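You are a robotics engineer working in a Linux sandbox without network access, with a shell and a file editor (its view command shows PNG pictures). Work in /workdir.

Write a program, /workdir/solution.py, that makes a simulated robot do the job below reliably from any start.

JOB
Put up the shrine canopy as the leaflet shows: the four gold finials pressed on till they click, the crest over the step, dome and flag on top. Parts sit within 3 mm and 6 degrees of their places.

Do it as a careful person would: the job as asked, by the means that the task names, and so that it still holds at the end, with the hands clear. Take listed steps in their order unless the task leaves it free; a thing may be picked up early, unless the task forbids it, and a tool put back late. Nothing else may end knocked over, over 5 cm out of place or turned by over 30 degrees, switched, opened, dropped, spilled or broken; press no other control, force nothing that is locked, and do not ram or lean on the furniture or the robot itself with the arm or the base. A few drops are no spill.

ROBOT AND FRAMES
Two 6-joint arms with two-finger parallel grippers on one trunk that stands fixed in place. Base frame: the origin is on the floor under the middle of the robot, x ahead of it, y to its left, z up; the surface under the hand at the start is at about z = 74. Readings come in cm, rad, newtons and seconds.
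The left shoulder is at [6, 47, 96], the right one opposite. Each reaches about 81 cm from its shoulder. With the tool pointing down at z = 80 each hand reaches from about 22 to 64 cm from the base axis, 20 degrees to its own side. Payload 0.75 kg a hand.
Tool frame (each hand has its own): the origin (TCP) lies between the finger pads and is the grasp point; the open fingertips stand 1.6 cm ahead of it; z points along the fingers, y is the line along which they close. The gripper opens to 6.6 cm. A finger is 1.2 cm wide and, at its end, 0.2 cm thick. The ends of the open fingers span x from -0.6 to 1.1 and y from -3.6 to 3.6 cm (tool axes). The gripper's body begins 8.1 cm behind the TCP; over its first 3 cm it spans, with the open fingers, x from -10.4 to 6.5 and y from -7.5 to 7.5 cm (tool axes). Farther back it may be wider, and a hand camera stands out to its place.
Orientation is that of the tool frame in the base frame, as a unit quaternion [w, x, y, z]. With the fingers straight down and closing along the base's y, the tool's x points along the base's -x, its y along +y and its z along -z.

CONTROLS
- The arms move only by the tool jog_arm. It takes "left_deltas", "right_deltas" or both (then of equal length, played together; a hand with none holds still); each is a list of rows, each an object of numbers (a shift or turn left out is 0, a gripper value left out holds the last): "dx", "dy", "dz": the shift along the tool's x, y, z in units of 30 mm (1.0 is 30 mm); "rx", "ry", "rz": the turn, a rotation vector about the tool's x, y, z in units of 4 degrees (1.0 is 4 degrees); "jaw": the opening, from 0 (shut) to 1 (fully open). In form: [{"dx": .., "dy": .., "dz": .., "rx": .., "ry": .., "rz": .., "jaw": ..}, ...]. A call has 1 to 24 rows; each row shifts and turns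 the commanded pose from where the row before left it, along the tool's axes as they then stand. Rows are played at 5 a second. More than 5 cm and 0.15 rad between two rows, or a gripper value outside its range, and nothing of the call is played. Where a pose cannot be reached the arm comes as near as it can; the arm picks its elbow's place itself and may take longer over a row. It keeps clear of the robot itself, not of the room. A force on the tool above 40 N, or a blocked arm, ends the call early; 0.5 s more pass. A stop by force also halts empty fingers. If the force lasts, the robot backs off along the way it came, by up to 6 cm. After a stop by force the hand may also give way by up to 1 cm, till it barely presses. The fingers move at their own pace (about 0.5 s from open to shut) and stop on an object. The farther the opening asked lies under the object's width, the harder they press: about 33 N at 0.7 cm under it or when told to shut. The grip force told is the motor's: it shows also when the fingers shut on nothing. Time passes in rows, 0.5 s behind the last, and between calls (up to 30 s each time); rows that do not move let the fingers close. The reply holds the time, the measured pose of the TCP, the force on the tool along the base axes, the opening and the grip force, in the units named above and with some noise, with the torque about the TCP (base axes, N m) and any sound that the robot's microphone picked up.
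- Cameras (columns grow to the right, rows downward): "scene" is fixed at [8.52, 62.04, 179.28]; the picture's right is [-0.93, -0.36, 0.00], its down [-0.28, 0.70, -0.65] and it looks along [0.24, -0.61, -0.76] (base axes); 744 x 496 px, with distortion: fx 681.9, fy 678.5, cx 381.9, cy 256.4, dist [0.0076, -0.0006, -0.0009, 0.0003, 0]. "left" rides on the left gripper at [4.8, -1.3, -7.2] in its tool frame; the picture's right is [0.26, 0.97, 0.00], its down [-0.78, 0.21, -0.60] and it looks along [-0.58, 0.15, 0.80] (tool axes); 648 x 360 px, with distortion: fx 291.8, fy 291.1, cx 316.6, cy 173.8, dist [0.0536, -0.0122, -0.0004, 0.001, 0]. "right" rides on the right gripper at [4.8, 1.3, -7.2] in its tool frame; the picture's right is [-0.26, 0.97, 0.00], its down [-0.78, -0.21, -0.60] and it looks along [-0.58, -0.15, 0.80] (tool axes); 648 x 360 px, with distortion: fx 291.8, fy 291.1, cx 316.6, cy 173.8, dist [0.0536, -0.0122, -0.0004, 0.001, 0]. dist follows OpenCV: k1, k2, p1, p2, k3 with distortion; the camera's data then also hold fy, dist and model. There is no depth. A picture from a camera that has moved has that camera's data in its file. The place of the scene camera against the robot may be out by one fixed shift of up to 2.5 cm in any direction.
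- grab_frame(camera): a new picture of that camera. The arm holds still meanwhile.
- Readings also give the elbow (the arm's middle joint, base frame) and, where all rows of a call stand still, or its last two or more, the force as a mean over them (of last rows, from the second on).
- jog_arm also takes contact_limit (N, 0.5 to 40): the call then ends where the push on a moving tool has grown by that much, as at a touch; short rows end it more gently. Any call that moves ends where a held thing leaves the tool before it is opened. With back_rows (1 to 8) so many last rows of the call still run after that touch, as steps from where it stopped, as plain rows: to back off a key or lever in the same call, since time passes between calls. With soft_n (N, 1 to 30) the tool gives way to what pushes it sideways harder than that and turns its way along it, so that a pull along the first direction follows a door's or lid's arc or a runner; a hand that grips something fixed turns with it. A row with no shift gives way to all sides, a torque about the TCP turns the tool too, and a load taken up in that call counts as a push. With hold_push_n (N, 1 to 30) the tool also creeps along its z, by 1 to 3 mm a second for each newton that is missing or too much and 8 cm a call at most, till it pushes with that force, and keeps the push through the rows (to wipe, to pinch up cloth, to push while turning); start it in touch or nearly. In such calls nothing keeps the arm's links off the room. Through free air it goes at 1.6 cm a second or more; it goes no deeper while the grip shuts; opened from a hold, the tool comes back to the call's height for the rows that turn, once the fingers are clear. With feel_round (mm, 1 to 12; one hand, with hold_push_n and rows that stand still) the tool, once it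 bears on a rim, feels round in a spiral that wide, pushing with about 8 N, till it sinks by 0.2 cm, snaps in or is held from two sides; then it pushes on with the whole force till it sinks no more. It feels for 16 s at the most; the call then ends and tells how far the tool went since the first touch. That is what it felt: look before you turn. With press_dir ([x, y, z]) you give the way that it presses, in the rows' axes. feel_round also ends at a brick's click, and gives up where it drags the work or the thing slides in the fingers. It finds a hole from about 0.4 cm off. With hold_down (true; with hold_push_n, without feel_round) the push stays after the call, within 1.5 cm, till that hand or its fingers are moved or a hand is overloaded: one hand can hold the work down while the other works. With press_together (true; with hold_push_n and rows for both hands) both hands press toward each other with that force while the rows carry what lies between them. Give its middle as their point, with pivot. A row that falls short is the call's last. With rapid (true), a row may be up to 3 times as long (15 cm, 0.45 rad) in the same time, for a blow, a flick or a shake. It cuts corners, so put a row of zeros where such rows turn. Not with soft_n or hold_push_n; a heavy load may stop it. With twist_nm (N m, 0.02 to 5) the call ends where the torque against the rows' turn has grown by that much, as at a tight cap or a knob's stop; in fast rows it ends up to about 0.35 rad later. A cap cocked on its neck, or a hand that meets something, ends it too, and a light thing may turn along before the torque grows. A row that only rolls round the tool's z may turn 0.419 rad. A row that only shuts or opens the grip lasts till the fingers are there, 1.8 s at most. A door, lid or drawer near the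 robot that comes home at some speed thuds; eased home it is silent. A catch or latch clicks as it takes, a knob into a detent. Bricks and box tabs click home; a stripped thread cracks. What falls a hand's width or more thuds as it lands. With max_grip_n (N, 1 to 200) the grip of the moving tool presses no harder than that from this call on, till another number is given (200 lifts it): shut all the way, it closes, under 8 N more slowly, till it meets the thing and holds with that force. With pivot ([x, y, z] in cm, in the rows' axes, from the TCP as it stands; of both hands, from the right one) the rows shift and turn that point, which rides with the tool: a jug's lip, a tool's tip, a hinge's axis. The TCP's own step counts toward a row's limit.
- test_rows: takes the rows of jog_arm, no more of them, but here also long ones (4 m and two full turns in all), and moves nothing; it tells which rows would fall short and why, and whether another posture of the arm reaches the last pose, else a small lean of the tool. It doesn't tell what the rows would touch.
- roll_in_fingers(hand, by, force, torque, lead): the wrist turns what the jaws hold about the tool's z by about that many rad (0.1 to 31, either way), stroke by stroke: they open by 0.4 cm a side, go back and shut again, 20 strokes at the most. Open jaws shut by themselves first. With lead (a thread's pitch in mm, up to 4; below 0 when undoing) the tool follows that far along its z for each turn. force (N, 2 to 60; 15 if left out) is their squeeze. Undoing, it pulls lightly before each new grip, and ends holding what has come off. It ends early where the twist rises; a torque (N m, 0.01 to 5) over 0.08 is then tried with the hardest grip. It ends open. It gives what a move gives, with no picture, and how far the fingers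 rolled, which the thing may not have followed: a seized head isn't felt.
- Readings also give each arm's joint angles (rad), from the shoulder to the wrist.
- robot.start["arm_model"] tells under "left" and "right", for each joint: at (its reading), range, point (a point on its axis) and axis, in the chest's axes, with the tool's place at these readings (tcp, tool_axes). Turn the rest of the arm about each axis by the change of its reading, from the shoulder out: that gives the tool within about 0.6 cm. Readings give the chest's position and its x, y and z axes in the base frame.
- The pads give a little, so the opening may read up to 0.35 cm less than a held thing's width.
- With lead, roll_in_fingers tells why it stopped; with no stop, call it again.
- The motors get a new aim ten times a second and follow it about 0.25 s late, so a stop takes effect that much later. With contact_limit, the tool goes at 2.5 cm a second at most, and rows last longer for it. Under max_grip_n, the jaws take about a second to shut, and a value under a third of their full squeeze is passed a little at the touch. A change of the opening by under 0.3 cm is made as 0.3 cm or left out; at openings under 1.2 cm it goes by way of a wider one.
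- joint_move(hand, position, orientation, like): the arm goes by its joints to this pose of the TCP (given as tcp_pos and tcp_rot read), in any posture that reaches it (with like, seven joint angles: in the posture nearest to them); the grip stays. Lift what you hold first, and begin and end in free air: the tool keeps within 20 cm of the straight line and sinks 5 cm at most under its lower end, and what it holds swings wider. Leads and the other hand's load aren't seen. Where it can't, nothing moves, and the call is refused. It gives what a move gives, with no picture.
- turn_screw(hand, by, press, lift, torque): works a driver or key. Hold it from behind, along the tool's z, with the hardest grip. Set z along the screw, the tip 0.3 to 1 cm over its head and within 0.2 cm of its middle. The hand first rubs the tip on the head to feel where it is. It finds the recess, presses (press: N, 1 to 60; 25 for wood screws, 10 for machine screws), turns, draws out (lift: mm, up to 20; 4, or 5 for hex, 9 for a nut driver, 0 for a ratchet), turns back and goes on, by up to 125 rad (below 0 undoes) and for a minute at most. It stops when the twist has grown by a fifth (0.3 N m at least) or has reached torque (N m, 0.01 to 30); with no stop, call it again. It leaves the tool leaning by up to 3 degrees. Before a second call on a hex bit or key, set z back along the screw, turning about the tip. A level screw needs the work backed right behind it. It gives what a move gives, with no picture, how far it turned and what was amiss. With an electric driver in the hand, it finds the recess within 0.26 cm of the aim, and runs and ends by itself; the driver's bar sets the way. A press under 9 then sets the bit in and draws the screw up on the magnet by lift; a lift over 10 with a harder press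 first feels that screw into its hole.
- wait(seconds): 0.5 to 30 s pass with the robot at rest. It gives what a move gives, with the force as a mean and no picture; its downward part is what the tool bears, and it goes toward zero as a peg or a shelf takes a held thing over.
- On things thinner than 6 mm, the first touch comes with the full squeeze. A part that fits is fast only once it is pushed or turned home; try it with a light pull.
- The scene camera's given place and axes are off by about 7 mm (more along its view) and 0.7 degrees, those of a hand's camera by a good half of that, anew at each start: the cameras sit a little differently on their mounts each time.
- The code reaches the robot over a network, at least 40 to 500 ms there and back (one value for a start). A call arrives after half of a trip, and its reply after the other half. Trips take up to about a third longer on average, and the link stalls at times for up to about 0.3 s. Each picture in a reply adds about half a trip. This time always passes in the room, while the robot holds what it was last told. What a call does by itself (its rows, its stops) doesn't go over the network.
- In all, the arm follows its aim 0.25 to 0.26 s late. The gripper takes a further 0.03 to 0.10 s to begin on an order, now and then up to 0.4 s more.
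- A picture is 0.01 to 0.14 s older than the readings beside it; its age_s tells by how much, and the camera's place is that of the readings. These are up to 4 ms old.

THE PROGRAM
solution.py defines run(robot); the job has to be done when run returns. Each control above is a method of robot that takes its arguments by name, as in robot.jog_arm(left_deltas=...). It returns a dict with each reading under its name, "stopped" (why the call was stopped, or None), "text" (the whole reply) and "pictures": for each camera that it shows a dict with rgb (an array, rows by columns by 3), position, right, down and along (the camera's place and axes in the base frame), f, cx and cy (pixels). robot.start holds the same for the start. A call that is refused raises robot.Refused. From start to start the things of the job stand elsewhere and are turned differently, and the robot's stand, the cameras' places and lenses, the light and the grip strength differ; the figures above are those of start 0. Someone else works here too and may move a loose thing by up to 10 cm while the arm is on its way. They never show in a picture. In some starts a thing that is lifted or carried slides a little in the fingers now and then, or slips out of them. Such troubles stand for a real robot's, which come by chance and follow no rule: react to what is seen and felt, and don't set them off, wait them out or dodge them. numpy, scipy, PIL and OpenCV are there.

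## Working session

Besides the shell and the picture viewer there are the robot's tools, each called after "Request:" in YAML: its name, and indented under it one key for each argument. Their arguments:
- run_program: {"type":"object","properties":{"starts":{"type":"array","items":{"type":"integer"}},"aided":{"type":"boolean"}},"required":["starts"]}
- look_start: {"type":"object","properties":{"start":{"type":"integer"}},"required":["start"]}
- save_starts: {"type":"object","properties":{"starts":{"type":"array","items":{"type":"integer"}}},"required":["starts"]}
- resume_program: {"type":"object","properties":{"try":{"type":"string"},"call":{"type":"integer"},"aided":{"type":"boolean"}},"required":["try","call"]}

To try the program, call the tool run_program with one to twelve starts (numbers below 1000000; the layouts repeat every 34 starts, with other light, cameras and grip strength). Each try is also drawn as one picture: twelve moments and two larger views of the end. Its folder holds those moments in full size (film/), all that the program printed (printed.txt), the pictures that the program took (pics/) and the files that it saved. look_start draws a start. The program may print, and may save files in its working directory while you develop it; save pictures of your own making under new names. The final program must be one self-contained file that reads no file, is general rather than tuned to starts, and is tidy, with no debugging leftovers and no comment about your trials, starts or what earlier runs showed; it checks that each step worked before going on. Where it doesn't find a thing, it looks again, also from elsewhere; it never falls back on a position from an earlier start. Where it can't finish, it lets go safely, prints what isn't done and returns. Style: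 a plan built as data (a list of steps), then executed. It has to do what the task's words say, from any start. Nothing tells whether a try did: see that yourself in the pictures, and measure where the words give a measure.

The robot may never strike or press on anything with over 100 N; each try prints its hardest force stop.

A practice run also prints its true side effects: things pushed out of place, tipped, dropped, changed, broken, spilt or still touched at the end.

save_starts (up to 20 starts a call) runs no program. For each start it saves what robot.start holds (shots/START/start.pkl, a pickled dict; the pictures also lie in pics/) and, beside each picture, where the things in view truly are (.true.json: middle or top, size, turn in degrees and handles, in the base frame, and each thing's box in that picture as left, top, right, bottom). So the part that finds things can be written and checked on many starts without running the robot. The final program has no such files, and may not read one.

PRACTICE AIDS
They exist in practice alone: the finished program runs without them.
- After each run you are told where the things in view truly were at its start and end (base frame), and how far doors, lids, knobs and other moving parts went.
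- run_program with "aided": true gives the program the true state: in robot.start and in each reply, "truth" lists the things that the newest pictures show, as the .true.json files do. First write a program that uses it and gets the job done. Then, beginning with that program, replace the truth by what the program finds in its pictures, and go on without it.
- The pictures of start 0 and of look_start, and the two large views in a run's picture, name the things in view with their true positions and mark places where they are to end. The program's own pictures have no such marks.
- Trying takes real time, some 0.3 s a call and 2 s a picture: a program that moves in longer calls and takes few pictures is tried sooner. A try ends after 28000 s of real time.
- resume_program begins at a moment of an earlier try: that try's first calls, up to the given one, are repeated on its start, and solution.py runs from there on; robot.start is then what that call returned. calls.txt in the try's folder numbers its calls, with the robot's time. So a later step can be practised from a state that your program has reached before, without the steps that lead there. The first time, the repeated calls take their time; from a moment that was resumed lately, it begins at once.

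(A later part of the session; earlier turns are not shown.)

View /workdir/tmp/m1.png

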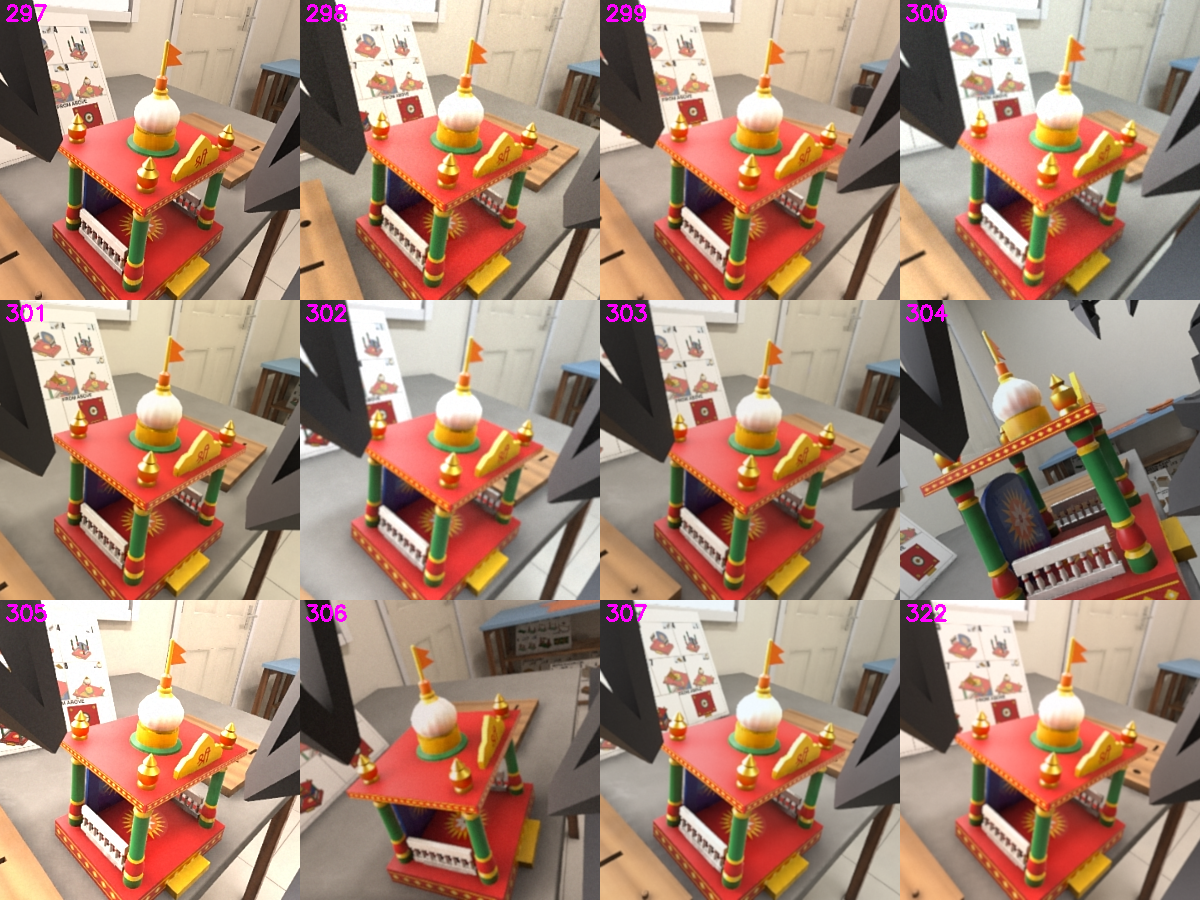

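View /workdir/runs/062_start297/film.png

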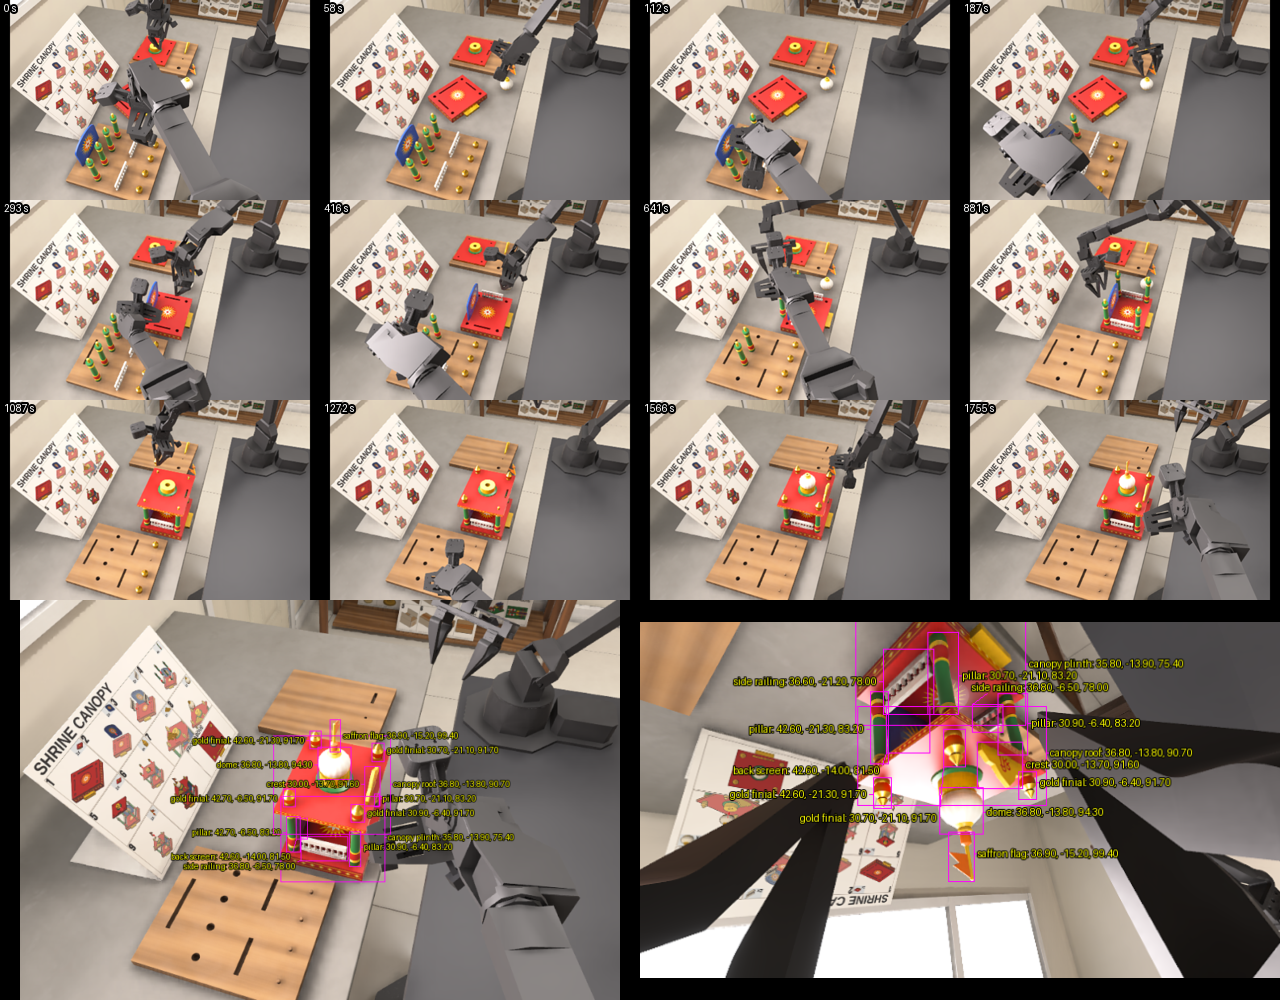

